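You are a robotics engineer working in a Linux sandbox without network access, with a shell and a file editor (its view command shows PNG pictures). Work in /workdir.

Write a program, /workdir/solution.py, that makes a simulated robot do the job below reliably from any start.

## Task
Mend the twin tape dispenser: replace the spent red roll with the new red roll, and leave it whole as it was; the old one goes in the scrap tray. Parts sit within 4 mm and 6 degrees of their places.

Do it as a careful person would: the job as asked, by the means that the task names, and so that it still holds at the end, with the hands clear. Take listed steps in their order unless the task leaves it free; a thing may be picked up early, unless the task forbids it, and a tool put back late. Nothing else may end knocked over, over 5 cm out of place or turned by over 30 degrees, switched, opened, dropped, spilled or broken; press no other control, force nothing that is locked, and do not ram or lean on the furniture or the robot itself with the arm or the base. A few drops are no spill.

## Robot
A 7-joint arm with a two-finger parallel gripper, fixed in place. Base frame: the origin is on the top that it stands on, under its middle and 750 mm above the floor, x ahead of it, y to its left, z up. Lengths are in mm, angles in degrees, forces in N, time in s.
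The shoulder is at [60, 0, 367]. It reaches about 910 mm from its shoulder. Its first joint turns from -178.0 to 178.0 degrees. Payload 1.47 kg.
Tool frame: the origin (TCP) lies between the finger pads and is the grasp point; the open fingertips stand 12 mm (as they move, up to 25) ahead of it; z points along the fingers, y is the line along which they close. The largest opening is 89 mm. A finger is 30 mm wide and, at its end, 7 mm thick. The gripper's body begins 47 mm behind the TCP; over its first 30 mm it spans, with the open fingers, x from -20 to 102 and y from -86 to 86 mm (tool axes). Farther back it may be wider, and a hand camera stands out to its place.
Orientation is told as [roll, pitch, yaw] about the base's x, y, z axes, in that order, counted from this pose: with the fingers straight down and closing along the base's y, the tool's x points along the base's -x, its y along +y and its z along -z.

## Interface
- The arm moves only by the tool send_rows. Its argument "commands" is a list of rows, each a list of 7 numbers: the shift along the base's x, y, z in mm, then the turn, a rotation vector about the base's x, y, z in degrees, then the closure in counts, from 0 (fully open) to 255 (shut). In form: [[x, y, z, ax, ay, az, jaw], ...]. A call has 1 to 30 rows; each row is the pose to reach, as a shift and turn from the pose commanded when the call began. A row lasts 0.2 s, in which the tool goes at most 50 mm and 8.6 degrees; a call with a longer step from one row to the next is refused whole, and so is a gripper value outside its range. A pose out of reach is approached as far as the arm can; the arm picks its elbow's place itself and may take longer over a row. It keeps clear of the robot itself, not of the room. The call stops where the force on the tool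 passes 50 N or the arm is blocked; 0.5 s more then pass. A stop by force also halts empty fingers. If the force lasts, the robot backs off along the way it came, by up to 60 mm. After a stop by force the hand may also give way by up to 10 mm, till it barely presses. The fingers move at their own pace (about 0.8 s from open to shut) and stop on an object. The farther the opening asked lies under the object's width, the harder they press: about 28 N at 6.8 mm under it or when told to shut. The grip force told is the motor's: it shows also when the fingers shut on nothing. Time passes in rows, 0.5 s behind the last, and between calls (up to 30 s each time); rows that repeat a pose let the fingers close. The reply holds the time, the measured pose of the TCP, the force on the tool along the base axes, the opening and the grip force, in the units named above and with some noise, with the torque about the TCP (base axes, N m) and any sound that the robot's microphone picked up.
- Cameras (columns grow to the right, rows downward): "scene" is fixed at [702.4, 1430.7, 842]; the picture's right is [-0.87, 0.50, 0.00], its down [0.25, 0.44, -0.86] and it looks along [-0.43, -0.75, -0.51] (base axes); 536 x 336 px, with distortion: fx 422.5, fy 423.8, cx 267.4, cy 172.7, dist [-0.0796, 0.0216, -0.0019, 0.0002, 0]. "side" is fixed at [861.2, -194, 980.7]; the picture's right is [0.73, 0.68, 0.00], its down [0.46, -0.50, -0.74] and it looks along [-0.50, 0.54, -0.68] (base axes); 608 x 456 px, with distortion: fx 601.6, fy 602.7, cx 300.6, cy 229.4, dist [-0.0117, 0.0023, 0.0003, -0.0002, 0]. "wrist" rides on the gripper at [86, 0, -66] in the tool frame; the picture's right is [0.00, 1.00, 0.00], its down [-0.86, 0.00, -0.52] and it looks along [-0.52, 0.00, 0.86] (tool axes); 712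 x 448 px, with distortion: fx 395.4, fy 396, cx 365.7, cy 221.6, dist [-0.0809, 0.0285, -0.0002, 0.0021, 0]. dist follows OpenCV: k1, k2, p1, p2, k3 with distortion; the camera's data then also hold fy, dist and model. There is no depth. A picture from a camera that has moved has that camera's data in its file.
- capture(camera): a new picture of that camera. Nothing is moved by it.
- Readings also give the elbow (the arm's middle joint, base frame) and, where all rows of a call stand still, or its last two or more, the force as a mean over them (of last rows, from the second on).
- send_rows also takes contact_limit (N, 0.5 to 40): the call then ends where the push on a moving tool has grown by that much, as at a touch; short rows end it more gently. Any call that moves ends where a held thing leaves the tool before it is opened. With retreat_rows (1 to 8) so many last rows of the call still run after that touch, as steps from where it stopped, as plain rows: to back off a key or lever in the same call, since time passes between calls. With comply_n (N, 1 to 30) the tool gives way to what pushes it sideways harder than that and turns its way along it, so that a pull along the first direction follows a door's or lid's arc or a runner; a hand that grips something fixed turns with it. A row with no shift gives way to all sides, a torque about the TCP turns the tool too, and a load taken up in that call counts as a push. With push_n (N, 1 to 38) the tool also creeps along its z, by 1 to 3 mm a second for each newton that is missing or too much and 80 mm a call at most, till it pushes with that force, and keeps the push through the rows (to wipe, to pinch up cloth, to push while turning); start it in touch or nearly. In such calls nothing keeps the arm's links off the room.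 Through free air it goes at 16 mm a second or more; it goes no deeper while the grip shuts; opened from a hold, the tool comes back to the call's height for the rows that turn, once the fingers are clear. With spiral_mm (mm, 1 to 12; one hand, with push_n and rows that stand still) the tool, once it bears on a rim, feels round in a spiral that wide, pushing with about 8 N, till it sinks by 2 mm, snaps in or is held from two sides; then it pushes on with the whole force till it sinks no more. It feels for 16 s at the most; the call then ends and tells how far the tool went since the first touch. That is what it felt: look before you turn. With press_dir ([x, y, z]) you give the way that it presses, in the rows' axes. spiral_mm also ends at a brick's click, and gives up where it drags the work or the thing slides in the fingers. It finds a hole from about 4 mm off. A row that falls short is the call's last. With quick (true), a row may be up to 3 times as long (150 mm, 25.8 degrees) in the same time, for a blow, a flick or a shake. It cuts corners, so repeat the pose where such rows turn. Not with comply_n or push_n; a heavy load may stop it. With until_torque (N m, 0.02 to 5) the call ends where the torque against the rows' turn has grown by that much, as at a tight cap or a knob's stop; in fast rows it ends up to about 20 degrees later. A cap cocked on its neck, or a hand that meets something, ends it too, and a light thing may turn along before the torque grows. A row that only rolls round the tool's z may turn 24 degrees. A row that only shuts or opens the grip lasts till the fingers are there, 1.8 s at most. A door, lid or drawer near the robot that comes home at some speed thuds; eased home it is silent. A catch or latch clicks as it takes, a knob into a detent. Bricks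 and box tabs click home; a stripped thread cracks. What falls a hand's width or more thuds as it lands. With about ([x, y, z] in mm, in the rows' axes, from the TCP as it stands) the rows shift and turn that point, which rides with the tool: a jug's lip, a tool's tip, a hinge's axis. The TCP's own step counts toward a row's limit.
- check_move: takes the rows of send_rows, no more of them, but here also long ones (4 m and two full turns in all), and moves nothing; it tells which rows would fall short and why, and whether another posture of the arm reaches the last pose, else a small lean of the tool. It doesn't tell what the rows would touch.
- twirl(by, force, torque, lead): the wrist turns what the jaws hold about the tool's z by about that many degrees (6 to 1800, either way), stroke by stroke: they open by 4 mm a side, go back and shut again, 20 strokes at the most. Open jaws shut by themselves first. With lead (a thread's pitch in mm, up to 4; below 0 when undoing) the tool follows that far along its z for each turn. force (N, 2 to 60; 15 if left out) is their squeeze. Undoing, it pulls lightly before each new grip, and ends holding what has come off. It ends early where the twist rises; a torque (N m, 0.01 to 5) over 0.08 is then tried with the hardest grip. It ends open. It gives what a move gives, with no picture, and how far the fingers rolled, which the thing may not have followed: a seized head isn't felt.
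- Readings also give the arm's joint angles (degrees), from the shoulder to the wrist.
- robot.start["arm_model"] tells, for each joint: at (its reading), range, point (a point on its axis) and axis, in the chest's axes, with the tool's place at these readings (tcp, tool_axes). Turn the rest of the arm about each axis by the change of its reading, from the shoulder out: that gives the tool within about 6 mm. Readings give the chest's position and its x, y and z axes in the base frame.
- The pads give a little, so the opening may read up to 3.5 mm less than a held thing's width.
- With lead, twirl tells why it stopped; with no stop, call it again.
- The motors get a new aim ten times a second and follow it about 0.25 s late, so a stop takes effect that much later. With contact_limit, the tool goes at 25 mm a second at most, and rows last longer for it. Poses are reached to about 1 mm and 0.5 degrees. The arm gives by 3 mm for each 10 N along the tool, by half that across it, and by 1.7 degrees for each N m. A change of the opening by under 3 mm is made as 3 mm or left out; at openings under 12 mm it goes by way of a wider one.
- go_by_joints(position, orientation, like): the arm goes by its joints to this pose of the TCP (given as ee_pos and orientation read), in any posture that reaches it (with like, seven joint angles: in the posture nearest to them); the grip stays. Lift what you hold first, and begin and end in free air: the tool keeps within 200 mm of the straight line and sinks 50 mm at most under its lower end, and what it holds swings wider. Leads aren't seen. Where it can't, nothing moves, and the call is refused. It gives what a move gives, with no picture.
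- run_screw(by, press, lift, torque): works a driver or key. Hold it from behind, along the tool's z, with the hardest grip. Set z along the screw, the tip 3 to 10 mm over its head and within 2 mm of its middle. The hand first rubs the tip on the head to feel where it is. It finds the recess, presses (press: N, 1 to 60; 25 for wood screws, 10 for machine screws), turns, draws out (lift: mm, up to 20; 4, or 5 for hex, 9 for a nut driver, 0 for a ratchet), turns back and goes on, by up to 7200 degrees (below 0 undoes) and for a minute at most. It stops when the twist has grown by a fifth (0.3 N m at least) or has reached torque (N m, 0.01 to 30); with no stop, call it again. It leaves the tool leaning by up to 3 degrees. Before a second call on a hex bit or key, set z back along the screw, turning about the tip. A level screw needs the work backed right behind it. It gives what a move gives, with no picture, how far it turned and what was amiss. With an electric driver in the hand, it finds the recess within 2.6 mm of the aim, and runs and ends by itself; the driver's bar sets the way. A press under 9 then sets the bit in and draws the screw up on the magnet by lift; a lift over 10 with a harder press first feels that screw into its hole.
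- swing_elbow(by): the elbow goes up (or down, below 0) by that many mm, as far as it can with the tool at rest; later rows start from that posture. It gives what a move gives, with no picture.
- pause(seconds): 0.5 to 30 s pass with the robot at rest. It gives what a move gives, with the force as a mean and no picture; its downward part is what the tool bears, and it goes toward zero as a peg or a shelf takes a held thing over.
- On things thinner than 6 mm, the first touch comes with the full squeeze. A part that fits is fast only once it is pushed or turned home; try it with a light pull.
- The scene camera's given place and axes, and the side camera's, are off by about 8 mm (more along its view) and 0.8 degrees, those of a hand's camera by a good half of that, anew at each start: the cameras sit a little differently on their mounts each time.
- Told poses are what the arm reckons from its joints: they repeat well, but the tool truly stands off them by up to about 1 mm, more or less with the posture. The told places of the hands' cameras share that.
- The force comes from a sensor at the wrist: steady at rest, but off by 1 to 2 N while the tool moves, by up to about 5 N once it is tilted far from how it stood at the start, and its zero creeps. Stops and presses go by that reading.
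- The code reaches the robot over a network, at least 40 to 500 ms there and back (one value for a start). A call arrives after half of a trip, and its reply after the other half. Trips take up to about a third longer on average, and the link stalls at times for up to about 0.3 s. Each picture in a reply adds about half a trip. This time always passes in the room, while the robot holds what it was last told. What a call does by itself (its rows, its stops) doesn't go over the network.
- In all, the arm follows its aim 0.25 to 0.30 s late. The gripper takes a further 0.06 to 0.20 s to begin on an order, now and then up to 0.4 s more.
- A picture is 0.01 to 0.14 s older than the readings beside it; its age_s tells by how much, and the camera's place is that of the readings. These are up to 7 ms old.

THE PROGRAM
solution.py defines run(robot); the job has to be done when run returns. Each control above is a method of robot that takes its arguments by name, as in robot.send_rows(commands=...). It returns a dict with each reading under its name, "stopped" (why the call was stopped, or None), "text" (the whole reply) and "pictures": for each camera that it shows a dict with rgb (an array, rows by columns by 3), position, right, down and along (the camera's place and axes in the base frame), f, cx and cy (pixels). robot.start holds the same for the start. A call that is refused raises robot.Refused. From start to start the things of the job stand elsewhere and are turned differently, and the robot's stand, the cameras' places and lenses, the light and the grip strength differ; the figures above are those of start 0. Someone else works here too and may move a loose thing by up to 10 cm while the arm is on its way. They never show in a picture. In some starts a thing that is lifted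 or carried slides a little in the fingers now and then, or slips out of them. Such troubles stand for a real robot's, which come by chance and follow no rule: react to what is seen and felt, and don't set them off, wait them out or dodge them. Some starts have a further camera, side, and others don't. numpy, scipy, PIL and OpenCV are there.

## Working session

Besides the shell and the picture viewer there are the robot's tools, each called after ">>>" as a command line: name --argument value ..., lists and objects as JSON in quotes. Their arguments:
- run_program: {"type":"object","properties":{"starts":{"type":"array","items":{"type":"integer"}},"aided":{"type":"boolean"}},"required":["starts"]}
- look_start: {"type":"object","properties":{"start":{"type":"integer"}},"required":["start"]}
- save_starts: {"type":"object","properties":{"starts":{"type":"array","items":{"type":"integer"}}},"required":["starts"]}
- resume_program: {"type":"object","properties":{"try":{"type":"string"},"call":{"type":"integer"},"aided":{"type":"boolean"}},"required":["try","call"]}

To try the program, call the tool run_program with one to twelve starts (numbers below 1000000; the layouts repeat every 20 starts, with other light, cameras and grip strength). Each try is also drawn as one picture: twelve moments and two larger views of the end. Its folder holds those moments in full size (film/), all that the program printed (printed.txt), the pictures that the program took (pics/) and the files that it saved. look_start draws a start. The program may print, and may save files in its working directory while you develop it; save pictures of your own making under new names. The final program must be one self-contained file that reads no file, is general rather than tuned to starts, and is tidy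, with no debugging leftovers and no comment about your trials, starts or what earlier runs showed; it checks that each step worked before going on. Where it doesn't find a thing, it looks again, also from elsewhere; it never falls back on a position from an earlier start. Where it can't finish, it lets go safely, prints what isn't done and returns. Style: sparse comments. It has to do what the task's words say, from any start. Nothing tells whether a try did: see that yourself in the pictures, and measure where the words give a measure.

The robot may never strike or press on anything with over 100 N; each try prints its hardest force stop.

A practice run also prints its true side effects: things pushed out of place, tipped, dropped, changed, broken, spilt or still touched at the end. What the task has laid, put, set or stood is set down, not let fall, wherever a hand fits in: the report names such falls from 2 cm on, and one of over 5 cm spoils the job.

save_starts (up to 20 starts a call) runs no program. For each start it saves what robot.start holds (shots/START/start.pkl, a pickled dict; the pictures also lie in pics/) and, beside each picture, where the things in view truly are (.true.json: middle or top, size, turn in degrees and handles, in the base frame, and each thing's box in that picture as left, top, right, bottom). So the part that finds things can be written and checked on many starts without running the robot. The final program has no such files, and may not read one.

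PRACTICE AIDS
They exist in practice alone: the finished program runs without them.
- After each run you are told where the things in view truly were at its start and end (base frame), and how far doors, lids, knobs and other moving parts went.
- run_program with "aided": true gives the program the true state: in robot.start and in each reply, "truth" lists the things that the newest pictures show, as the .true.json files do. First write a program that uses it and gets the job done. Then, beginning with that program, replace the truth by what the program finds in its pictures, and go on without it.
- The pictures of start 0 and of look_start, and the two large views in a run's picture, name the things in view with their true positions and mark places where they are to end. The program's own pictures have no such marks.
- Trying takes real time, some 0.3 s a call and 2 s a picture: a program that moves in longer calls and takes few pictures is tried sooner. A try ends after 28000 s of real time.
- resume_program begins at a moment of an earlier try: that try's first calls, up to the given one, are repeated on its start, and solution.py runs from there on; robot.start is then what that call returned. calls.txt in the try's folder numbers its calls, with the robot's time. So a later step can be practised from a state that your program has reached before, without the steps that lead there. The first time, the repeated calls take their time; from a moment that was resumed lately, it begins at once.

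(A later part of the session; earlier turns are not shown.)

```bash
cd /workdir && cat dev/src/f_job.py
```

```text
# ---------------------------------------------------------------- the job

def fixed_grip(thing, place, R, opening, width, cost=0):
    return Grip(cost, thing.at(*place), thing.R @ R, opening, width, None)


def grips_across(thing, centre, width, opening, depth, rises, leans, skew=8):
    """Grips over a round thing's diameter, after which its axis can be tipped to one of the rises.

    A rise is the axis's angle from the camera's side up. Each grip's `then` holds the rise that it
    serves and the lean of the hand that gives it, which lies within leans.
    """
    axis = thing.axis
    for az in bearing(axis) + np.arange(0, 360, 15):
        flat = aim(az)
        askew = abs(np.degrees(np.arcsin(axis @ flat[:, 1])))
        rise = np.degrees(np.arctan2(axis[2], axis @ flat[:, 0]))
        for wanted in rises if askew < skew else ():
            change = wrap(wanted - rise)
            for lean in {0, -8, 15, -15, 30, -38, 57, -round(change)}:
                if -38 <= lean <= 57 and leans[0] <= lean + change <= leans[1]:
                    R = aim(az, lean)
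                    aside = np.clip(0.7 * (lean if abs(lean) > abs(lean + change) else lean + change), -10, 10)
                    p = centre - R[:, 2] * (fingertip(width) - depth) + R[:, 0] * aside
                    cost = 1.5 * askew + 0.3 * abs(lean) + 0.5 * abs(lean + change)
                    yield Grip(cost, p, R, opening, width, (wanted, lean + change))


def preferring(grips, heading, weight=0.1):
    return [g.dearer(weight * abs(wrap(bearing(g.R[:, 1]) + 90 - heading))) for g in grips]


def cross_pattern(*steps):
    return [(side * x, side * y) for x, y in steps for side in (1, -1)]


SLIDES_DOWN = (0.05, 0.05, 6, 0.1, 0.1, 0.1)
CLIP_GRIP, CLIP_HEADING = (19.6, 0, 30.4), 25
CLIP_SIDES = [(sign * axis, width, centre) for sign in (1, -1)
              for axis, width, centre in ((X, 49, (0, 0, 4)), (Y, 18, (17, 0, 4)), (UP, 33, (19, 0, 0.6)))]


class Job(Bench):
    @property
    def yaw(self):
        return bearing(self.dispenser.R[:, 0])

    def survey_bench(self):
        self.arm.open(FULL_OPENING)
        if self.arm.p[2] < 320:
            self.arm.move(np.r_[self.arm.p[:2], 320])
        self.guess_dispenser()
        self.find_dispenser()
        self.calibrate()
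        self.measure_tray()
        self.find(self.new)

    def unseat(self, thing, grips):
        """Take a part off the dispenser, or from where it fell."""
        if thing in self.seats:
            self.measure_dispenser()
        else:
            self.find(thing)
        self.take(thing, grips)
        if not self.arm.pull_free():
            self.release()
            raise Trouble(f"the {thing.name} does not come off")
        self.seats.pop(thing, None)

    @staticmethod
    def hood_grips(hood):
        return [fixed_grip(hood, (0, 0, 18.2), aim(-90), 30, 10)]

    def clip_grips(self, clip):
        """Grips by the bar's sides, from which the clip can be both seated and stood on its end."""
        return [fixed_grip(clip.moved(clip.p, clip.R @ flip), CLIP_GRIP, aim(0, -30), 34, 18, cost)
                for flip, cost in ((np.eye(3), 0), (HALF_TURN, 100))]

    def park(self, spots, R, play):
        for x, y in spots:
            if self.lower_onto(self.frame.at(x, y, 0), R, play):
                return self.release(16)
        raise Trouble(f"there is no free place for the {self.held.name}")

    def park_hood(self):
        self.unseat(self.hood, self.hood_grips)
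        self.arm.lift(60)
        self.park(HOOD_SPOTS, self.aim(-90), SLIDES_DOWN)

    def park_clip(self):
        if self.clip not in self.seats:
            self.right_clip()
        self.unseat(self.clip, self.clip_grips)
        self.arm.lift(30)
        self.park(CLIP_SPOTS, self.aim(CLIP_HEADING, 60), (4, 0.1, 4, 0.1, 1, 0.1))

    def put_in_tray(self, y, R, spare=10):
        self.arm.lift(25, step=8)
        for _ in range(2):
            if self.lower_onto(self.tray.at(0, y, TRAY_FLOOR), R):
                return self.release(spare)
            self.measure_tray()
        raise Trouble("there is something in the way in the tray")

    def righting_grips(self, clip):
        """Grips on a fallen clip. Each one's `then` holds the hand's axes for setting it down in the tray."""
        standing = self.tray.R @ aim(65, 60) @ aim(0, -30).T
        for flip, (side, width, centre), lean in product((np.eye(3), HALF_TURN), CLIP_SIDES, range(-30, 61, 30)):
            end = clip.moved(clip.p, clip.R @ flip)
            if abs(end.R[2] @ side) > 0.35:
                continue
            R = aim(bearing(end.R @ side) + 90, lean)
            p = end.at(*centre) - R[:, 2] * (fingertip(width) - 6)
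            p += UP * max(0, clip.bottom + 1.5 - (p + cloud(finger_shape(width)) @ R.T)[:, 2].min())
            lying = self.tray.R @ turn(UP * (90 - bearing(end.R[:, 0]))) @ end.squared().R
            turned = [(100, turn(UP * angle) @ standing) for angle in (90, 180, 270)]
            for cost, axes in [(0, standing), *turned, (200, lying)]:
                change, rest = axes @ end.R.T, end.moved(np.zeros(3), axes)
                p_end = self.tray.at(0, TRAY_MIDDLE, TRAY_FLOOR - rest.bottom) + change @ (p - clip.p)
                R_end = change @ R
                if R_end[2, 2] < -0.4 and R_end[2, 0] > -0.6 and abs(R_end[2, 1]) < 0.4:
                    if self.clearance(hand_cloud(width + 16), p_end, R_end, clip) > 0.5:
                        cost += 0.2 * abs(lean) + 0.4 * self.arm.kinematics.posture(p_end, R_end)[0]
                        yield Grip(cost, p, R, width + 14, width, R_end)

    def right_clip(self):
        """Find the loose clip; if it has fallen, tip and turn it till its bar can be taken."""
        for _ in range(5):
            self.find(self.clip, -60)
            if self.choose(self.clip, self.clip_grips(self.clip)):
                return
            self.put_in_tray(TRAY_MIDDLE, self.take(self.clip, self.righting_grips).then, 16)
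        raise Trouble("the clip does not stay on its end")

    def stands_in_tray(self, roll):
        """Whether a roll stands on its rim in the tray's front half, with the flange to the front."""
        x, y, _ = (roll.p - self.tray.p) @ self.tray.R
        return abs(x) < 14 and -36 < y < -8 and roll.axis @ self.tray.R[:, 1] < -0.9 and abs(roll.axis[2]) < 0.22

    def stand_in_tray(self, roll):
        rim = roll.shape[0]
        width = 2 * rim.hi[0]

        def grips(roll):
            if roll in self.seats:
                clear_of_back_wall = roll.p + self.dispenser.R @ [0, -1.8, fingertip(width) - 10]
                return [Grip(0, clear_of_back_wall, self.aim(0), 41, width, (180, 0))]
            centre = roll.at(*(rim.lo + rim.hi) / 2)
            return preferring(grips_across(roll, centre, width, width + 10, 5.5, (0, 180), (-35, 35)), self.yaw + 55)

        rise, lean = self.take(roll, grips).then
        self.seats.pop(roll, None)
        self.put_in_tray(TRAY_FRONT, self.tray.R @ aim(90 if rise else -90, lean))

    def bring_to_stand(self, roll, az):
        for _ in range(3):
            if roll not in self.seats:
                self.find(roll, az)
                if self.stands_in_tray(roll):
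                    return
                off_seat = np.linalg.norm(roll.p - self.dispenser.at(*AXLE_SEAT))
                if off_seat < 4 and roll.axis @ self.dispenser.R[:, 0] < -0.98:
                    self.seats[roll] = AXLE_SEAT, pointing(180, 0)
                    if roll is self.new:
                        return
            if roll in self.seats:
                self.measure_dispenser()
            self.stand_in_tray(roll)
        raise Trouble(f"the {roll.name} does not stay on its rim")

    def free_spool(self):
        """Hold the spent roll flange up and push its axle against the tray's floor."""
        arm, roll = self.arm, self.spent
        if roll.shape is SPENT_ROLL:
            return

        def grips(roll):
            R = aim(bearing(roll.axis), -38)
            return [Grip(0, roll.p - R[:, 2] * (fingertip(37) - 4.5) + R[:, 0] * 5.5, R, 48, 36.8, None)]

        self.bring_to_stand(roll, -90)
        self.take(roll, grips)
        arm.lift(30)
        if not self.lower_onto(self.tray.at(0, TRAY_BACK, TRAY_FLOOR), self.tray.R @ aim(65, 52)):
            self.others()
            if roll.p[2] > TRAY_FLOOR + 20:
                raise Trouble("there is something in the way in the tray")
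        self.others()
        if roll.p[2] > TRAY_FLOOR + 20:
            arm.press("pop", 4, 37)
            arm.feel(arm.pos - UP * 16, step=1.5)
            self.others()
        if roll.p[2] > TRAY_FLOOR + 19:
            raise Trouble("the spent roll does not come off the spool")
        self.release(8)
        roll.shape, roll.p, roll.R = SPENT_ROLL, np.r_[roll.p[:2], TRAY_FLOOR + 9.5], np.eye(3)
        self.spool.p, self.spool.R = roll.p + UP * 14.5, np.eye(3)

    def flat_grips(self, roll):
        """Grips from which a roll can be laid flat; those by the pads' rear edge serve beside an obstacle."""
        width = 2 * roll.shape[0].hi[0]
        grips = preferring(grips_across(roll, roll.p, width, width + 18, 5.5, (90, -90), (-15, 55), 24), self.yaw)
        return grips + [g.dearer(25)._replace(p=g.p + g.R[:, 0] * (10 - (g.p - roll.p) @ g.R[:, 0]))
                        for g in grips if g.then[1] < 0]

    @staticmethod
    def face_grips(roll):
        """Grips by the faces, on the top of a roll that stands on its rim."""
        top = roll.p + unit(UP - roll.axis * roll.axis[2]) * 22
        sides = (90, -90) if roll.shape is NEW_ROLL else (90,)
        return [Grip(0, top + UP * 20.3, aim(bearing(roll.axis) + side), 33, 18.8, None) for side in sides]

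    def lies_over_well(self):
        x, y, z = (self.new.p - self.dispenser.at(*OVER_WELL)) @ self.dispenser.R
        return abs(x - 1) < 4.5 and abs(y) < 7 and abs(z) < 3 and abs(self.new.axis[2]) > 0.99

    def lay_new_roll(self):
        """Lay the new roll across the empty well, so that the axle can pass through it."""
        roll = self.new
        for _ in range(4):
            self.find(roll)
            if self.lies_over_well():
                return
            if abs(roll.axis[2]) < 0.4 and not self.choose(roll, self.flat_grips(roll)):
                self.take(roll, self.face_grips)
                self.put_in_tray(TRAY_FRONT, self.tray.R @ aim(0), 14)
                continue
            _, lean = self.take(roll, self.flat_grips).then
            self.arm.lift(20)
            if not self.lower_onto(self.dispenser.at(*OVER_WELL) - UP * 9.5, self.aim(0, lean)):
                raise Trouble("there is something in the way on the dispenser")
            self.release(12)
            roll.p, roll.R = self.dispenser.at(*OVER_WELL), np.eye(3)
        raise Trouble("the new roll does not lie flat over the well")

    def find_spool(self):
        """Measure how the spool leans in the spent roll, or else look for it."""
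        roll, spool = self.spent, self.spool
        if np.linalg.norm(spool.p - roll.p) < 20 and (views := self.views_of(spool.p, 0)):
            roll.p = fit(roll, views, self.others(roll), [3, 3, 0.02, 0.02, 0.02, 0.02], 8)[0].p
            standing = spool.moved(roll.p + UP * 13.5, np.eye(3))
            found, merit = match(standing, views, self.others(spool), [0.8, 0.8, 1, 10, 10, 1])
            if merit > 0.62:
                spool.p, spool.R = found.p, found.R
                return
        self.find(spool)

    def fit_spool(self):
        """Drop the spool into the new roll and press it home."""
        arm, roll, spool = self.arm, self.new, self.spool
        if roll.shape is not NEW_ROLL:
            return

        def grips(spool):
            both = [g.dearer(-depth) for depth in (2, 7)
                    for g in grips_across(spool, spool.at(0, 0, 12.2), 30, 42, depth, (90,), (-10, 55), 6)]
            return preferring(both, self.yaw)

        def hover():
            R = self.aim(0, lean)
            self.travel(self.hand_for(roll.p + UP * 55, R), R)
            view = self.look()
            self.check_hold(view, SLIDES_DOWN if abs(lean) < 10 else (3, 0.1, 3, 0.1, 1, 0.1))
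            found, share = fit(roll, [view], self.others(roll), [2, 2, 0.1, 0.3, 0.3, 0.3], 12)
            if share < 0.5:
                raise Trouble("the new roll has moved")
            roll.p = found.p
            return roll.p

        if np.linalg.norm(spool.p - roll.p) > 12:
            self.lay_new_roll()
            self.find_spool()
            if spool.axis[2] < 0.7 and not self.choose(spool, grips(spool)):
                self.bring_to_stand(spool, -90)
            _, lean = self.take(spool, grips).then
            arm.shift(spool.axis * 12 * (spool.axis[2] > 0.7) + UP * 12, step=6)
            self.insert(hover, 11, cross_pattern((2.5, 0), (0, 2.5)))
            self.release(12)
            spool.p, spool.R = roll.p + UP * 3, np.eye(3)
        self.find(roll)
        if not self.press_on(roll.p + UP * 18, opening=9):
            self.find(spool)
            raise Trouble("the spool does not click into the new roll")
        roll.shape, roll.R, spool.p = NEW_ROLL + SPOOL, np.eye(3), None

    def seat_roll(self):
        """Stand the new roll on its rim, take it by its faces and lower its axle into the slots."""
        roll = self.new
        self.bring_to_stand(roll, 0)
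        if roll in self.seats:
            return
        self.take(roll, self.face_grips)
        self.arm.lift(30)
        self.insert(lambda: self.hover_over(AXLE_SEAT, self.aim(-90), 50, (0.7, 0.1, 6, 0.3, 0.1, 0.3)),
                    4, cross_pattern((0, 1.5), (0, 3), (2, 0), (0, 4.5)))
        self.release()
        roll.p, roll.R = self.dispenser.at(*AXLE_SEAT), pointing(self.yaw + 180, 0)
        view = self.measure_dispenser()
        found, merit = match(Thing("", NEW_ROLL, roll.p, roll.R), [view], self.others(roll), [3] * 6, 10)
        if merit < 0.4 or np.linalg.norm(found.p - roll.p) > 4.5:
            raise Trouble("the new roll does not sit in its slots")
        self.seats[roll] = AXLE_SEAT, pointing(180, 0)

    def hover_over(self, seat, R, height, play):
        """Bring the held thing over its seat, and measure both it and the dispenser there."""
        for _ in range(2):
            self.travel(self.hand_for(self.dispenser.at(*seat), R) + UP * height, R)
            view = self.look()
            self.check_hold(view, play)
            if self.check_dispenser(view):
                return self.dispenser.at(*seat)
            self.find_dispenser()
        raise Trouble("the dispenser does not stay put")

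    def refit_clip(self):
        self.right_clip()
        self.take(self.clip, self.clip_grips)
        self.arm.lift(30)
        self.insert(lambda: self.hover_over(CLIP_SEAT, self.aim(0, -30), 48, (2, 0.1, 2, 0.1, 0.5, 0.1)),
                    4, cross_pattern((1.5, 0), (3, 0), (0, 2), (4.5, 0)), clicks=(21, 25, 32))
        self.seats[self.clip] = CLIP_SEAT, np.eye(3)
        self.release(16)

    def scrap_spent_roll(self):
        """See that the spent roll lies in the tray, and put it there if it does not."""
        roll = self.spent
        self.measure_tray()
        for _ in range(3):
            self.find(roll)
            if self.over_tray(roll) and roll.bottom < TRAY_FLOOR + 4:
                return
            _, lean = self.take(roll, self.flat_grips).then
            self.put_in_tray(TRAY_BACK, self.tray.R @ aim(90, lean))
        raise Trouble("the spent roll does not stay in the tray")

    def refit_hood(self):
        self.measure_dispenser()
        self.find(self.hood)
        if self.hood.axis[2] < 0.997:
            self.park_hood()
            self.find(self.hood)
        self.take(self.hood, self.hood_grips)
        self.insert(lambda: self.hover_over(HANDLE_SEAT, self.aim(-90), 66, SLIDES_DOWN),
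                    3.4, cross_pattern((1.2, 0), (0, 1.4), (1.2, 1.4), (1.2, -1.4), (2.4, 0), (0, 2.8)),
                    clicks=(33, 34, 38))
        self.seats[self.hood] = HANDLE_SEAT, np.eye(3)
        self.release(16)

    def step_back(self):
        self.travel(self.dispenser.at(0, 0, 260), self.aim(-90))


def attempt(job, step):
    """Do a step, recovering and trying anew after trouble; gives the last trouble, or None."""
    problem = None
    for _ in range(10):
        try:
            if problem:
                job.recover()
            step()
            return None
        except (Trouble, job.robot.Refused) as trouble:
            print(f"{step.__name__}: {trouble}")
            problem = trouble
    return problem


def run(robot):
    job = Job(robot)
    steps = [("find the things", job.survey_bench),
             ("take off the hood", job.park_hood),
             ("take off the clip", job.park_clip),
             ("take the spent roll off its spool", job.free_spool),
             ("click the new roll onto the spool", job.fit_spool),
             ("seat the new roll", job.seat_roll),
             ("put the clip back", job.refit_clip),
             ("leave the spent roll in the tray", job.scrap_spent_roll),
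             ("put the hood back", job.refit_hood),
             ("bring the hand clear", job.step_back)]
    for done, (_, step) in enumerate(steps):
        problem = attempt(job, step)
        if problem:
            if attempt(job, job.recover):
                attempt(job, job.let_go)
            print(f"Stopped, since {problem}. Not done: {'; '.join(name for name, _ in steps[done:])}.")
            return
    print("The new red roll is in, clip and hood are back on, and the spent roll is in the tray.")
```

```bash
cd /workdir && diff -u dev/keep/src_061/e_bench.py dev/src/e_bench.py; diff -u dev/keep/src_061/f_job.py dev/src/f_job.py; diff -u dev/keep/src_061/d_arm.py dev/src/d_arm.py; cat dev/debug.py; cat dev/ed.py; cat dev/build.sh
```

```text
--- dev/keep/src_061/e_bench.py	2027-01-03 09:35:09.118289121 +0000
+++ dev/src/e_bench.py	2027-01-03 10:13:11.537243208 +0000
@@ -389,8 +389,11 @@
         self.arm.move(np.r_[p[:2], self.arm.p[2]])
         return self.arm.feel(p - UP * 12) and self.arm.pos[2] - p[2] < 8
 
-    def feel_in(self, centre, slack, pattern):
-        """Lower the held thing to its seat, feeling round where it stops too high; true if it got in."""
+    def feel_in(self, centre, slack, pattern, click):
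+        """Lower the held thing to its seat, feeling round where it stops too high; true if it got in.
+
+        With click, it also has to snap in under that force, or else it stands on an edge.
+        """
         arm = self.arm
         p, pattern, offset = self.hand_for(centre, arm.R), iter(pattern), np.zeros(3)
         for _ in range(14):
@@ -398,7 +401,9 @@
             idle, arm.heard = arm.force, ""
             arm.feel(p + offset - UP * 3)
             if arm.pos[2] - p[2] < slack:
-                return True
+                if not click or arm.press("snap", 5.5, click):
+                    return True
+                slack = arm.pos[2] - p[2] - 1
             push = (arm.force - idle) * [1, 1, 0]
             arm.shift(UP * 5)
             if np.linalg.norm(push) > 1.5:
@@ -409,18 +414,18 @@
                 break
         return False
 
-    def insert(self, hover, slack, pattern):
+    def insert(self, hover, slack, pattern, clicks=(0, 0, 0)):
         """Insert the held thing. hover() brings it over its seat, measures anew and gives the seat."""
-        if not any(self.feel_in(hover(), slack, pattern[:count]) for count in (2, 4, None)):
+        if not any(self.feel_in(hover(), slack, pattern[:count], click) for count, click in zip((2, 4, None), clicks)):
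             raise Trouble(f"the {self.held.name} does not go in")
 
-    def press_on(self, top, az, opening):
+    def press_on(self, top, opening):
         """Press a part home with the fingertips, at a point on its top."""
         arm, p = self.arm, top + UP * fingertip(opening)
         arm.open(opening)
-        self.travel(p + UP * 22, self.aim(az))
+        self.travel(p + UP * 22, self.aim(0))
         arm.heard = ""
-        snapped = arm.feel(p - UP * 10) and arm.press("snap", 9)
+        snapped = arm.feel(p - UP * 10) and arm.press("snap", 9, 37)
         arm.lift(30, step=40)
         return snapped or "snap" in arm.heard
 
--- dev/keep/src_061/f_job.py	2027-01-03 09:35:09.118271571 +0000
+++ dev/src/f_job.py	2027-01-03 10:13:11.537536478 +0000
@@ -187,7 +187,7 @@
                 raise Trouble("there is something in the way in the tray")
         self.others()
         if roll.p[2] > TRAY_FLOOR + 20:
-            arm.press("pop", 4)
+            arm.press("pop", 4, 37)
             arm.feel(arm.pos - UP * 16, step=1.5)
             self.others()
         if roll.p[2] > TRAY_FLOOR + 19:
@@ -278,7 +278,7 @@
             self.release(12)
             spool.p, spool.R = roll.p + UP * 3, np.eye(3)
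         self.find(roll)
-        if not self.press_on(roll.p + UP * 18, 0, 9):
+        if not self.press_on(roll.p + UP * 18, opening=9):
             self.find(spool)
             raise Trouble("the spool does not click into the new roll")
         roll.shape, roll.R, spool.p = NEW_ROLL + SPOOL, np.eye(3), None
@@ -312,22 +312,14 @@
             self.find_dispenser()
         raise Trouble("the dispenser does not stay put")
 
-    def click_in(self, seat, top):
-        """Press the held part till it snaps in, if need be with the fingertips on its top after."""
-        thing = self.held
-        snapped = self.arm.press("snap", 5.5)
-        self.release(16)
-        if not snapped and not self.press_on(self.dispenser.at(*seat) + UP * top, -90, 0):
-            raise Trouble(f"the {thing.name} does not click in")
-        self.seats[thing] = seat, np.eye(3)
-
     def refit_clip(self):
         self.right_clip()
         self.take(self.clip, self.clip_grips)
         self.arm.lift(30)
         self.insert(lambda: self.hover_over(CLIP_SEAT, self.aim(0, -30), 48, (2, 0.1, 2, 0.1, 0.5, 0.1)),
-                    4, cross_pattern((1.5, 0), (3, 0), (0, 2), (4.5, 0)))
-        self.click_in(CLIP_SEAT, 17)
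+                    4, cross_pattern((1.5, 0), (3, 0), (0, 2), (4.5, 0)), clicks=(21, 25, 32))
+        self.seats[self.clip] = CLIP_SEAT, np.eye(3)
+        self.release(16)
 
     def scrap_spent_roll(self):
         """See that the spent roll lies in the tray, and put it there if it does not."""
@@ -349,8 +341,10 @@
             self.find(self.hood)
         self.take(self.hood, self.hood_grips)
         self.insert(lambda: self.hover_over(HANDLE_SEAT, self.aim(-90), 66, SLIDES_DOWN),
-                    3.4, cross_pattern((1.2, 0), (0, 1.4), (1.2, 1.4), (1.2, -1.4), (2.4, 0), (0, 2.8)))
-        self.click_in(HANDLE_SEAT, 8)
+                    3.4, cross_pattern((1.2, 0), (0, 1.4), (1.2, 1.4), (1.2, -1.4), (2.4, 0), (0, 2.8)),
+                    clicks=(33, 34, 38))
+        self.seats[self.hood] = HANDLE_SEAT, np.eye(3)
+        self.release(16)
 
     def step_back(self):
         self.travel(self.dispenser.at(0, 0, 260), self.aim(-90))
--- dev/keep/src_061/d_arm.py	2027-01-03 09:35:09.118255731 +0000
+++ dev/src/d_arm.py	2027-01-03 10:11:17.768262619 +0000
@@ -82,6 +82,8 @@
         self.rot = Rotation.from_euler("xyz", reply["orientation"], degrees=True).as_matrix() @ FINGERS_DOWN
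         self.width, self.joints = reply["grip_width"], np.array(reply["joint angles"], float)
         self.heard += "".join(line for line in reply["text"].splitlines() if line.startswith("heard"))
+        if "now the measured one" in reply["text"]:
+            self.p, self.R = self.pos, self.rot
         if self.holding and self.width < self.holding - 5:
             self.holding = None
             self.halt("the part slipped out of the fingers")
@@ -160,20 +162,22 @@
             self.holding = self.width
         return bool(self.holding)
 
-    def press(self, until, depth):
-        """Push down in small steps, giving way sideways, till a sound is heard or depth is used up."""
-        start = self.pos[2]
-        for _ in range(18):
-            if until in self.heard or self.force[2] > 40 or start - self.pos[2] > depth:
-                break
-            try:
-                self.shift(np.r_[np.clip(self.force[:2] * 0.12, -0.8, 0.8), -1.6], step=0.41)
-            except Trouble:
-                if until not in self.heard:
-                    raise
-        if until not in self.heard:
-            self.read(self.robot.pause(seconds=2))
-        self.move(np.r_[self.p[:2], max(self.p[2], self.pos[2])])
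+    def press(self, until, depth, most):
+        """Push down in small steps, giving way sideways, till a sound is heard; then ease off.
+
+        A part that gives way lands with about twice the push, so the push is kept to most newtons.
+        """
+        start, lead = self.pos[2], self.p - self.pos
+        try:
+            for _ in range(20):
+                spare = most - self.force[2]
+                if until in self.heard or spare < 1 or start - self.pos[2] > depth:
+                    break
+                self.shift(np.r_[np.clip(self.force[:2] * 0.12, -0.8, 0.8), -min(1.6, 0.3 * spare)], step=0.41)
+            self.move(np.r_[(self.pos + lead)[:2], max(self.p[2], self.pos[2])])
+        except Trouble:
+            if until not in self.heard:
+                raise
         return until in self.heard
 
     def pull_free(self):


# ==== dev wrapper
import pickle as _pk, time as _time, zlib as _zl, traceback as _tb
_OUT = open('out.txt', 'w') if not globals().get('REPLAY') else None
def log(*a):
    if _OUT: print(*a, file=_OUT, flush=True)
    elif globals().get('VERBOSE'): print(*a)
np.set_printoptions(precision=1, suppress=True, linewidth=200)
_C = 'free_spool fit_spool seat_roll scrap_spent_roll refit_hood'
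_H = 'park_clip free_spool fit_spool seat_roll refit_clip scrap_spent_roll'
FAULTS = {164: (3, 20, (0, 0, 30), _C), 165: (3, 20, (-10, 25, 0), _C), 166: (3, 20, (10, -25, 0), _C), 167: (3, 20, (25, 10, 0), _C), 168: (2, 40, (12, 0, 0), _C),
          169: (1, 40, None, _H), 170: (2, 20, None, _H), 171: (3, 20, (35, 0, 0), _C), 172: (2, 40, None, _C), 173: (3, 20, (0, -35, 0), _C)}
_N = 'free_spool fit_spool seat_roll scrap_spent_roll'
SHIFTS = {174: (85, -15, 0)}
FAULTS.update({k: (99, 0, None, _H) for k in SHIFTS})
BIAS = {183: ((2, 0, 3), (0, 2.2, 2)), 185: ((-2, 0, 3), (0, -2.4, 2)), 187: ((0, 2.8, 3), (0, 2.8, 2.5)), 190: ((0, -2.8, 3), (0, -3, 2.5))}
FAULTS.update({k: (99, 0, None, _N) for k in BIAS})
_hover = Job.hover_over
Job.hover_over = lambda s, *a: _hover(s, *a) + s.dispenser.R @ (BIAS[s.robot.number][s.held is s.hood] if s.robot.number in BIAS else np.zeros(3))
class _Rec:
    def __init__(s, robot):
        s.r = robot; s.start = robot.start; s.Refused = robot.Refused; s.n = 0; s.t = 0; s.truth = {}; s.takes = 0; s.true_at = []
        import os, re; where = globals().get('REPLAY_DIR') or os.getcwd(); m = re.search(r'start(\d+)', where); log('cwd', where)
        s.number = int(m.group(1)) if m else None
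        s.fault = FAULTS.get(int(m.group(1))) if m else None
        s.shifts = SHIFTS.get(int(m.group(1))) if m else None
        s.skip = s.fault[3].split() if s.fault and len(s.fault) > 3 else []
        s.f = open('rec.pkl', 'wb') if _OUT else None; s.keep('start', {}, robot.start)
    def keep(s, name, kw, r):
        if s.f:
            d = dict(r); d['pictures'] = {c: {**{k: v for k, v in p.items() if k != 'rgb'}, 'crc': _zl.crc32(np.ascontiguousarray(p['rgb']).tobytes())} for c, p in (r.get('pictures') or {}).items()} if name in ('start', 'capture') else {}
            _pk.dump((name, kw, d), s.f); s.f.flush()
        s.t = r.get('time_s', s.t)
        if name in ('start', 'capture'):
            T = {}
            for t in r.get('truth') or []:
                if 'centre' in t: T.setdefault(t['name'], []).append(t)
            s.truth = T
        ex = [l[:130] for l in r['text'].split('\n') if l.startswith(('heard', 'out of', 'stopped')) and 'changed by as much' not in l]
        if ex: log('      ', s.n, s.t, ex, r.get('ft_force'))
    def __getattr__(s, name):
        def call(**kw):
            s.n += 1
            try: r = getattr(s.r, name)(**kw)
            except s.Refused as e:
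                if s.f: _pk.dump((name, kw, str(e)), s.f)
                raise
            s.keep(name, kw, r)
            if name == 'send_rows' and s.fault and JOB.held and s.takes == s.fault[0] and r['ee_pos'][2] - s.take_z > s.fault[1]:
                spin = s.fault[2] if len(s.fault) > 2 else None
                s.fault = None; log('!! INJECTED DROP', s.n, JOB.held.name, r['ee_pos'][2] - s.take_z)
                if spin: s.send_rows(commands=[[0, 0, 0, *map(float, JOB.dispenser.R @ spin * k / 6), 255] for k in range(1, 7)])
                s.send_rows(commands=[[0] * 6 + [int(255 * (1 - (r['grip_width'] + 5) / FULL_OPENING))]])
                r = s.send_rows(commands=[[0] * 6 + [255]])
            return r
        return call
_NAMES = {'dispenser': ('twin tape dispenser', 37), 'hood': ('dust hood', -27.3), 'clip': ('spool clip', 0), 'spent roll': ('spent red roll', 0), 'new roll': ('red roll', 0), 'spool': ('ribbed spool', 0), 'tray': ('scrap tray', 24)}
def _err(job, t):
    if t is None or t.p is None: return ''
    n, dz = _NAMES[t.name]; c = t.at(0, 0, dz); T = job.robot.truth.get(n)
    s = '%s at %s rise %.0f' % (t.name, (t.p - job.dispenser.p) @ job.dispenser.R, elevation(t.axis))
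    if T:
        k = min(T, key=lambda k: np.linalg.norm(c - k['centre'])); s += ' err %s tilt %s' % ((c - k['centre']) @ job.dispenser.R, k['tilt'])
    return s
def _wrap(cls, name, after):
    f = getattr(cls, name)
    def g(s, *a, **k):
        r = f(s, *a, **k); m = after(s, r, *a)
        if m: log('  ', s.robot.n, s.robot.t, name, m)
        return r
    g.__name__ = name; setattr(cls, name, g)
_wrap(Bench, 'spot', lambda s, r, t, v: '%s %.2f/%d %s' % (bool(r), r, len(v), _err(s, t)))
_wrap(Bench, 'check_dispenser', lambda s, r, v: '%s %s %s' % (r, _err(s, s.dispenser)[-35:], _Q[-1:]))
_wrap(Bench, 'calibrate', lambda s, r: '%s %s %s' % (s.mount, _err(s, s.dispenser), _Q[-1:]))
_wrap(Bench, 'measure_tray', lambda s, r: '%s %s' % (_err(s, s.tray), _Q[-1:]))
_wrap(Bench, 'check_hold', lambda s, r, *a: (s.others(), '%s %s %s' % (s.in_hand.p, _err(s, s.held), _Q[-3:]))[1])
_wrap(Bench, 'choose', lambda s, r, t, g: 'az %.0f lean %.0f then %s' % (wrap(bearing(r.R[:, 1]) + 90 - s.yaw), elevation(r.R[:, 0]), None if r.then is None else np.array(r.then) if np.ndim(r.then) < 2 else (round(wrap(bearing(r.then[:, 1]) + 90 - s.yaw)), round(elevation(r.then[:, 0])), r.width)) if r else 'False')
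_wrap(Bench, 'drag_clear', lambda s, r, t: 'False')
_wrap(Job, 'find_spool', lambda s, r: 'spot True %s %s' % (_err(s, s.spool), _Q[-2:]))
_wrap(Bench, 'take', lambda s, r, t, g: '%s %s w %s %s' % (s.in_hand.p, _err(s, t), s.arm.width, _Q[-1:]))
_wrap(Arm, 'feel', lambda s, r, p, *a: '%s short %s f %s' % (r, s.pos - p, s.force) if r else '')
_wrap(Arm, 'press', lambda s, r, *a: (JOB.others(), '%s %s' % (r, _err(JOB, JOB.held).split(' err')[0]))[1])
_wrap(Arm, 'shut_on', lambda s, r, w: r and (setattr(s.robot, 'takes', s.robot.takes + 1), setattr(s.robot, 'take_z', s.pos[2])) and '')
_park = Job.park
def _park2(s, spots, R, play):
    t = s.held; _park(s, spots, R, play)
    if s.robot.shifts and t is s.hood and not s.robot.true_at:
        s.robot.true_at = [(t, t.p, t.R)]; R = s.aim(0, 30); p = t.at(0, 0, 7.6) - R @ [-15, 0, 25]; d = s.frame.R @ s.robot.shifts
        s.arm.open(0); s.travel(p + UP * 25, R); s.arm.feel(p - UP * 5); s.arm.shift(-UP); s.arm.shift(d, step=2); s.arm.shift(UP * 30); t.p = t.p + d
        s.look(); log('!! SHIFTED', _err(s, t))
Job.park = _park2
PLATE = {181: ((96, 221), 90), 199: ((120, 222), 90), 193: ((153, 130), 0), 182: ((147, 195), 0), 191: ((-31, 14), None), 194: ((-31, 2), None)}
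_survey = Job.free_spool
def free_spool(s):
    _survey(s)
    if s.robot.number in PLATE:
        (x, y), az = PLATE.pop(s.robot.number); t = s.new; was = t.p
        s.robot.skip = 'seat_roll refit_clip scrap_spent_roll refit_hood'.split()
        if az is None:
            g = s.take(t, lambda r: list(grips_across(r, r.p, 53.8, 66, 5.5, (0, 180), (-35, 55)))); s.arm.lift(20); R = s.aim(0, g.then[1])
            s.travel(s.hand_for(s.dispenser.at(x, y, 120), R), R); s.arm.feel(s.hand_for(s.dispenser.at(x, y, 66), R)); s.others(); s.held = None; s.arm.open(60); s.arm.shift(UP * 60); was = t.p
        else:
            g = s.take(t, lambda r: [k for k in s.flat_grips(r) if abs(k.then[1] - (-8 if az else -15)) < 1 and (k.p - r.p) @ k.R[:, 0] > 9]); s.arm.lift(20); out = aim(az)[:, 0]; R = aim(az, g.then[1])
            p = s.hand_for(s.rest_at(np.array([x, y, 10 * (y > 180)]), R), R)
            s.travel(p + out * 40 + UP * 35, R); s.arm.move(p + out * 40 + UP * 22); s.arm.move(p + UP * 22, step=4, limit=5); s.arm.feel(p - UP * 5)
            s.others(); s.held = None; s.arm.open(66); s.arm.shift(UP * 30); s.arm.shift(UP * 60 + out * 30)
        s.look(); log('!! SHIFTED', s.robot.truth.get('red roll')); t.p = was
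Job.free_spool = free_spool
_travel = Bench.travel
def _travel2(s, p, R, *a):
    _route = s.route; seen = []
    s.route = lambda *a: (r := _route(*a), r and seen.append((round(r[0][2]), round(r[1][2]))))[0]
    try: _travel(s, p, R, *a)
    finally: s.__dict__.pop('route', None)
    if s.held and not a: log('   carry', s.held.name, seen, round(p[2]))
Bench.travel = _travel2
_stand = Job.put_in_tray
def _stand2(s, *a):
    if s.robot.number == 248 and s.held is s.new: s.arm.lift(90); log('!! lifted', s.arm.pos, s.arm.joints)
    return _stand(s, *a)
Job.put_in_tray = _stand2
_choose = Bench.choose
Bench.choose = lambda s, t, g: _choose(s, t, [k for k in g if s.robot.number != 248 or t.shape is NEW_ROLL or t is not s.new or elevation(k.R[:, 0]) < 50 or abs(wrap(bearing(k.R[:, 1]) + 90 - s.yaw) - 50) < 9])
_Q = []; _fit = fit
def fit(*a, **k):
    r = _fit(*a, **k); _Q.append(round(float(r[1]), 2)); return r
_attempt = attempt
def attempt(job, step):
    global JOB; JOB = job
    if step.__name__ in job.robot.skip: return None
    for t, p, R in getattr(job.robot, 'true_at', []) if job.robot.shifts else []:
        if step.__name__ == 'refit_' + t.name: t.p, t.R = p, R
    log(step.__name__.upper(), job.robot.n, job.robot.t)
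    def logged():
        try: step()
        except (Trouble, job.robot.Refused) as e:
            log('!! TROUBLE', job.robot.n, job.robot.t, e, [f.name for f in _tb.extract_tb(e.__traceback__) if f.name not in ('g', 'logged')]); raise
    logged.__name__ = step.__name__
    return _attempt(job, logged)
_run = run
def run(robot):
    t0 = _time.process_time(); _run(_Rec(robot)); log('cpu', _time.process_time() - t0)
def edit(part, *pairs):
    import glob
    f = glob.glob('/workdir/dev/src/%s_*.py' % part)[0] if len(part) == 1 else part; s = open(f).read()
    for a, b in zip(pairs[::2], pairs[1::2]):
        assert s.count(a) == 1, (s.count(a), a)
        s = s.replace(a, b)
    open(f, 'w').write(s)
#!/bin/bash
# build.sh [final]
cd /workdir; cat dev/src/*.py > solution.py
[ "$1" = final ] || cat dev/debug.py >> solution.py
python3 -m py_compile solution.py && rm -rf __pycache__; wc -l solution.py
```

```bash
cd /workdir && cat dev/src/a_head.py dev/src/b_shapes.py; cat dev/sum.py
```

```text
"""Replace the spent red roll of the twin tape dispenser.

Bench frame: origin under the dispenser's middle, X along the axles toward the tray, Y to the back.
A hand pose is told by az, the side that its camera is on, and lean (above 0 the camera is on top).
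"""
from collections import namedtuple
from itertools import product
from operator import attrgetter

import cv2
import numpy as np
from scipy.optimize import least_squares
from scipy.spatial.transform import Rotation

X, Y, UP = np.eye(3)
FINGERS_DOWN = np.diag([-1.0, 1.0, -1.0])
HALF_TURN = np.diag([-1.0, -1.0, 1.0])
FULL_OPENING, WRIST_LENGTH = 88.9, 247


class Trouble(Exception):
    """A step did not work."""


class OutOfReach(Trouble):
    """The arm fell short of a pose."""


def turn(vector):
    return Rotation.from_rotvec(np.asarray(vector, float), degrees=True).as_matrix()


def turn_vector(R):
    return Rotation.from_matrix(R).as_rotvec(degrees=True)


def wrap(angle):
    return (angle + 180) % 360 - 180


def unit(v):
    return v / np.maximum(np.linalg.norm(v, axis=-1, keepdims=True), 1e-9)


def bearing(v):
    return np.degrees(np.arctan2(v[1], v[0]))


def elevation(v):
    return np.degrees(np.arcsin(np.clip(v[2], -1, 1)))


def aim(az, lean=0.0):
    return turn(UP * (az - 180)) @ turn(Y * lean) @ FINGERS_DOWN


def pointing(az, rise):
    """Axes whose z has this bearing and elevation."""
    return turn(UP * az) @ turn(Y * (90 - rise))


def fingertip(opening):
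    """How far the fingertips stand ahead of the TCP."""
    return np.interp(opening, [0, 20, 40, 55, 70, 89], [25, 25.3, 24.2, 22.1, 18.5, 12])


# ---------------------------------------------------------------- shapes

RED, ORANGE, YELLOW, GREEN, BLUE, BLACK, PLAIN, UNKNOWN = range(8)
Solid = namedtuple("Solid", "colour lo hi round sharp")


def block(colour, x, y, z, sharp=True):
    lo, hi = np.sort(np.array([x, y, z], float), axis=1).T
    return Solid(colour, lo, hi, False, sharp)


def disc(colour, radius, z, sharp=True):
    return block(colour, (-radius, radius), (-radius, radius), z, sharp)._replace(round=True)


def roll_shape(colour, radius):
    return [disc(colour, radius, (-9.5, 9.5)), disc(PLAIN, 16.6, (-9.55, 9.55))]


def lane_marks(colour, x):
    return [block(colour, (x - 13, x + 13), (-37.9, -28.9), (46.8, 47)),
            block(PLAIN, (x - 14, x + 14), (-59.4, -50.4), (54, 59)),
            block(colour, (x - 14, x + 14), (-60.5, -59.4), (28, 48), False)]


def finger_shape(opening):
    tip, w = fingertip(opening), opening / 2
    tiers = [((-0.5, 9), (-14, 0.5)), ((-0.5, 16), (-34, -14)), ((-3, 40), (-75, -34))]
    return [block(UNKNOWN, (-16, 16), side * (w + np.array(y)), tip + np.array(z), False)
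            for y, z in tiers for side in (-1, 1)]


def both_sides(colour, x, y, z, sharp=True):
    return [block(colour, side * np.array(x), y, z, sharp) for side in (-1, 1)]


NEW_ROLL, SPENT_ROLL, GREEN_ROLL = roll_shape(RED, 26.9), roll_shape(RED, 18.4), roll_shape(GREEN, 27)
SPOOL = [disc(BLACK, 15, (9.5, 15)), disc(BLACK, 12.5, (-8, 9.5)), disc(BLACK, 2.3, (-24, 24))]
CLIP = ([block(ORANGE, (-24.5, 24.5), (-8.9, 8.9), (10.2, 17.2))]
        + both_sides(ORANGE, (18, 24.5), (-8.9, 8.9), (-9.3, 10.2))
        + both_sides(ORANGE, (18.5, 24), (-2.4, 2.4), (-16, -9.3)))
HANDLE_HEIGHT = 62.3
HOOD = [block(BLUE, (-4.8, 4.8), (-15.4, 15.4), (-7.6, 7.6)),
        block(PLAIN, (-66, 66), (-35, 35), (-HANDLE_HEIGHT, -7.6), False)]
TRAY = ([block(YELLOW, (-48, 48), (-68, 68), (10, 14), False)]
        + both_sides(YELLOW, (47, 49), (-69, 69), (10, 36), False)
        + both_sides(YELLOW, (47, 50), (-58, 58), (34, 37))
        + [block(YELLOW, (-49, 49), (side * 67, side * 69), (10, 36), False) for side in (-1, 1)]
        + [block(YELLOW, (-38, 38), (side * 67, side * 70), (34, 37)) for side in (-1, 1)])
DISPENSER = ([block(BLUE, (-62, 62), y, (10, top), False)
              for y, top in (((-59.3, -49), 58.8), ((-49, -26), 46.7), ((-26, 53), 20), ((53, 62), 56))]
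             + [block(BLUE, x, y, (20, top), False) for x in ((-62, -48), (-14, 14), (48, 62))
                for y, top in (((-26, -6), 52), ((-6, 53), 63))]
             + lane_marks(RED, -31) + lane_marks(GREEN, 31))
DISPENSER_SHUT = DISPENSER[:2] + DISPENSER[-6:] + both_sides(ORANGE, (6.5, 55.5), (11, 29), (84, 91))
GROUND = [block(PLAIN, (-900, 900), (-900, 900), (-90, 0)), block(PLAIN, (-180, 220), (-75, 115), (0, 10))]
LEAFLET_ROOM = [block(PLAIN, (20, 600), (0, 150), (0, 300))]
OVERHANG = block(PLAIN, (-137, 137), (-137, 215), (69, 102))
ROBOT_STAND = [disc(PLAIN, 130, (0, 69)), OVERHANG, block(PLAIN, (-130, 130), (-70, 70), (102, 420)),
               block(PLAIN, (-130, -70), (145, 205), (102, 900))]

# Places in the bench frame.
TRAY_PLACE = np.array([162.0, 10.0, 0.0])
AXLE_SEAT, CLIP_SEAT, HANDLE_SEAT = (-31, 20, 54), (-31, 20, 74), (0, 20.7, 104.3)
OVER_WELL = (-35, 23, 73.5)
HOOD_SPOTS, CLIP_SPOTS = [(298, 98), (298, 75)], [(300, -12), (300, -45)]
TRAY_FRONT, TRAY_MIDDLE, TRAY_BACK = -23, -12, 38
BOARD_TOP, TRAY_FLOOR, WELL_RIM = 10, 14, 64


def cloud(shape, pitch=6):
    """Points all over a shape's surface."""
    parts = []
    for solid in shape:
        ticks = [np.linspace(a, b, 2 + int((b - a) / pitch)) for a, b in zip(solid.lo, solid.hi)]
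        q = np.stack(np.meshgrid(*ticks), axis=-1).reshape(-1, 3)
        q = q[((q == solid.lo) | (q == solid.hi)).any(axis=1)]
        if solid.round:
            q[:, :2] *= solid.hi[0] / np.maximum(np.hypot(q[:, :1], q[:, 1:2]), solid.hi[0])
        parts.append(q)
    return np.vstack(parts)


def hand_cloud(opening):
    body = [block(UNKNOWN, (-20, 104), (-46, 46), (-90, -47)), block(UNKNOWN, (-48, 48), (-55, 55), (-250, -77))]
    return np.vstack([cloud(finger_shape(opening)), cloud(body, 14)])


class Thing:
    """A shape at a pose."""

    def __init__(self, name, shape, p=None, R=None):
        self.name, self.shape, self.p = name, shape, p
        self.R = np.eye(3) if R is None else R

    def moved(self, p, R=None):
        return Thing(self.name, self.shape, p, self.R if R is None else R)

    def at(self, x, y, z):
        return self.p + self.R @ [x, y, z]

    @property
    def axis(self):
        return self.R[:, 2]

    @property
    def radius(self):
        return max(np.linalg.norm(np.maximum(-s.lo, s.hi)[int(s.round):]) for s in self.shape if s.sharp)

    @property
    def bottom(self):
        return self.p[2] + (cloud(self.shape) @ self.R[2]).min()

    def squared(self):
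        """The thing set exactly on the face or rim that is lowest."""
        up = self.R[2]
        sides = [*np.eye(3), *-np.eye(3)] + [unit(up * [1, 1, 0])] * self.shape[0].round
        side = max(sides, key=up.dot)
        pivot = unit(np.cross(self.R @ side, UP))
        return self.moved(self.p, turn(pivot * (90 - elevation(self.R @ side))) @ self.R)

    def gap(self, points):
        """The least distance of some points from the thing; below 0 inside it."""
        q = (points - self.p) @ self.R
        least = np.inf
        for solid in self.shape:
            out = np.maximum(solid.lo - q, q - solid.hi)
            if solid.round:
                out = np.c_[np.hypot(q[:, 0], q[:, 1]) - solid.hi[0], out[:, 2]]
            least = min(least, (np.linalg.norm(np.maximum(out, 0), axis=1) + np.minimum(out.max(axis=1), 0)).min())
        return least


def pierce(shape, o, d):
    """Where rays (components on the first axis) first meet a shape: distance and solid's index."""
    depth = np.full(np.broadcast(o[0], d[0]).shape, np.inf, np.float32)
    index = np.full(depth.shape, -1)
    d = np.where(np.abs(d) < 1e-6, 1e-6, d)
    for k, solid in enumerate(shape):
        near, far = 0.0, np.inf
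        for i in (2,) if solid.round else (0, 1, 2):
            a, b = (solid.lo[i] - o[i]) / d[i], (solid.hi[i] - o[i]) / d[i]
            near, far = np.maximum(near, np.minimum(a, b)), np.minimum(far, np.maximum(a, b))
        if solid.round:
            a, b = d[0] ** 2 + d[1] ** 2, o[0] * d[0] + o[1] * d[1]
            root = np.sqrt(np.maximum(b * b - a * (o[0] ** 2 + o[1] ** 2 - solid.hi[0] ** 2), 0))
            near, far = np.maximum(near, (-b - root) / a), np.minimum(far, (root - b) / a)
        hit = (near < far) & (near < depth)
        depth, index = np.where(hit, near, depth), np.where(hit, k, index)
    return depth, index


def cast(things, origin, rays):
    """Distance and colour of what rays meet first; the colour is -1 where they meet nothing."""
    depth, colour = np.full(len(rays), np.inf), np.full(len(rays), -1)
    for thing in things:
        d, index = pierce(thing.shape, ((origin - thing.p) @ thing.R)[:, None], (rays @ thing.R).T)
        colour = np.where(d < depth, np.array([s.colour for s in thing.shape])[index], colour)
        depth = np.minimum(depth, d)
    return depth, colour


def outline(solid, eye):
    """Points and tangents along a solid's edges, as seen from a point in its own axes."""
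    lo, hi = solid.lo, solid.hi
    lines, points, tangents = [], [], []
    if solid.round:
        r = hi[0]
        angles = np.linspace(0, 2 * np.pi, int(4 * r), endpoint=False)
        ring = np.c_[np.cos(angles), np.sin(angles), 0 * angles]
        points += [ring * r + UP * z for z in (lo[2], hi[2])]
        tangents += [np.cross(UP, ring)] * 2
        spread = np.arccos(min(1, r / max(np.hypot(*eye[:2]), 1e-6)))
        for a in np.radians(bearing(eye)) + np.array([-spread, spread]):
            lines.append((np.array([r * np.cos(a), r * np.sin(a), lo[2]]), 2))
    else:
        for i in range(3):
            for corner in ((0, 0), (0, 1), (1, 0), (1, 1)):
                lines.append((np.where(np.insert(corner, i, 0), hi, lo), i))
    for start, i in lines:
        length = hi[i] - lo[i] - 3
        if length > 0:
            steps = 1.5 + length * (np.arange(n := int(length / 1.5) + 1) + 0.5) / n
            points.append(start + np.outer(steps, np.eye(3)[i]))
            tangents.append(np.tile(np.eye(3)[i], (n, 1)))
    return np.vstack(points), np.vstack(tangents)


"""sum.py RUNPREFIX [err] : anomalies in out.txt"""
import sys, glob, re, numpy as np
lim = float(sys.argv[2]) if len(sys.argv) > 2 else 2.6
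for f in sorted(glob.glob('/workdir/runs/%s*/out.txt' % sys.argv[1])):
    print('==', f.split('/')[-2]); step = ''; feels = 0; prev = None
    for l in open(f):
        l = l.rstrip(); show = False
        if re.match(r'[A-Z_]+ \d', l): step = l.split()[0]; continue
        m = re.search(r'err \[([^\]]*)\]', l)
        if m and np.abs(np.array(m.group(1).split(), float)).max() > (lim if step != 'SURVEY_BENCH' else 8): show = True
        if '!!' in l or 'False' in l or 'stopped' in l or 'out of' in l: show = True
        if ' feel ' in l and prev and ' feel ' in prev: show = True
        if 'spot True' in l and ' clip ' not in l and ' hood ' not in l:
            t = re.search(r'rise (-?\d+) .*tilt (\d+)', l)
            if t:
                a, b = 90 - abs(int(t.group(1))), int(t.group(2)); b = min(b, 180 - b)
                if abs(a - b) > 6 or 8 < b < 82: show = True
        h = re.search(r'(take|check_hold) \[([^\]]*)\]', l)
        if h:
            v = np.array(h.group(2).split(), float)
            if h.group(1) == 'take': v0 = v
            elif np.linalg.norm(v - v0) > 3: show = True; l += ' SLID %s' % (v - v0).round(1)
        if show: print(' ', step[:9].lower(), re.sub(r'\s+', ' ', l)[:210])
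        prev = l
```

```bash
cd /workdir && grep -H "press False" runs/0[3-6]*/out.txt | sed 's/  */ /g' | cut -c1-150 | head -40; echo; grep -h "press True" runs/0[3-6]*/out.txt | wc -l
```

```text
runs/037_start150/out.txt: 219 357.1 press False 
runs/065_start183/out.txt: 149 226.3 press False hood at [ 0.2 19.8 107. ] rise 90
runs/065_start183/out.txt: 186 282.3 press False hood at [ -0.1 20.5 106.1] rise 90
runs/065_start183/out.txt: 284 435.4 press False hood at [ 0.5 17.6 106.8] rise 90
runs/065_start183/out.txt: 318 485.9 press False hood at [ -0.3 22.2 106.7] rise 90
runs/065_start183/out.txt: 348 531.9 press False hood at [ 0.6 22.7 105.7] rise 90
runs/065_start183/out.txt: 434 666.2 press False hood at [ 0.3 19.4 107. ] rise 90
runs/065_start183/out.txt: 462 709.0 press False hood at [ 0.8 21.3 107.3] rise 90
runs/065_start183/out.txt: 499 762.8 press False hood at [ -0.1 22.4 105.6] rise 90
runs/065_start185/out.txt: 100 137.9 press False clip at [-29.9 19.9 74.8] rise 90
runs/065_start185/out.txt: 131 174.2 press False clip at [-32.5 20.1 69.2] rise 90
runs/065_start185/out.txt: 163 212.9 press False clip at [-32.8 19.6 67.3] rise 90
runs/065_start185/out.txt: 226 299.4 press False clip at [-29.1 19.7 74.8] rise 90
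runs/065_start185/out.txt: 256 335.0 press False clip at [-32.2 19.7 69.4] rise 90
runs/065_start185/out.txt: 285 371.0 press False clip at [-31.7 19.8 67.6] rise 90
runs/065_start185/out.txt: 368 487.6 press False clip at [-30.4 19.6 74.4] rise 90
runs/065_start185/out.txt: 399 524.1 press False clip at [-31.3 19.6 69.6] rise 90
runs/065_start185/out.txt: 433 564.1 press False clip at [-32.4 19.4 68.6] rise 90
runs/065_start185/out.txt: 499 650.3 press False clip at [-30.3 19.7 75.1] rise 90
runs/065_start185/out.txt: 530 686.9 press False clip at [-31.1 19.8 68.7] rise 90
runs/065_start185/out.txt: 564 727.1 press False clip at [-31.6 19.7 67.9] rise 90
runs/065_start185/out.txt: 636 820.6 press False clip at [-29.9 18.9 75. ] rise 90
runs/065_start185/out.txt: 663 853.2 press False clip at [-31.7 19.7 72.4] rise 90
runs/065_start185/out.txt: 695 892.0 press False clip at [-30.8 19.5 67.8] rise 90
runs/065_start185/out.txt: 838 1079.8 press False clip at [-31.1 19.3 74.8] rise 90
runs/065_start185/out.txt: 858 1105.9 press False clip at [-32.2 19.5 72.8] rise 90
runs/065_start185/out.txt: 886 1142.2 press False clip at [-32.9 20.2 68.8] rise 90
runs/065_start185/out.txt: 955 1231.5 press False clip at [-29.6 19.5 74.8] rise 90
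runs/065_start185/out.txt: 985 1267.2 press False clip at [-31.9 19.9 71.9] rise 90
runs/065_start185/out.txt: 1014 1303.4 press False clip at [-31. 19.5 67.7] rise 90
runs/065_start187/out.txt: 136 224.0 press False hood at [ 0.6 19.8 107.4] rise 90
runs/065_start187/out.txt: 158 261.6 press False hood at [ 0.2 21.6 107.1] rise 90
runs/065_start187/out.txt: 190 312.6 press False hood at [ 0.4 22.1 107. ] rise 90
runs/065_start187/out.txt: 269 435.1 press False hood at [ 1.3 19.6 107.1] rise 90
runs/065_start187/out.txt: 284 459.3 press False hood at [ 2.3 22.5 104.8] rise 90
runs/065_start187/out.txt: 309 500.6 press False hood at [ 0.4 22.3 105.9] rise 90
runs/065_start187/out.txt: 344 555.7 press False hood at [ -0.2 23.8 106. ] rise 90
runs/065_start187/out.txt: 420 676.5 press False hood at [ 1.1 19.5 105.9] rise 90
runs/065_start187/out.txt: 450 724.5 press False hood at [ -0.5 22.8 106.4] rise 90
runs/065_start187/out.txt: 476 767.8 press False hood at [ 0.7 23.9 106.4] rise 90

336
```

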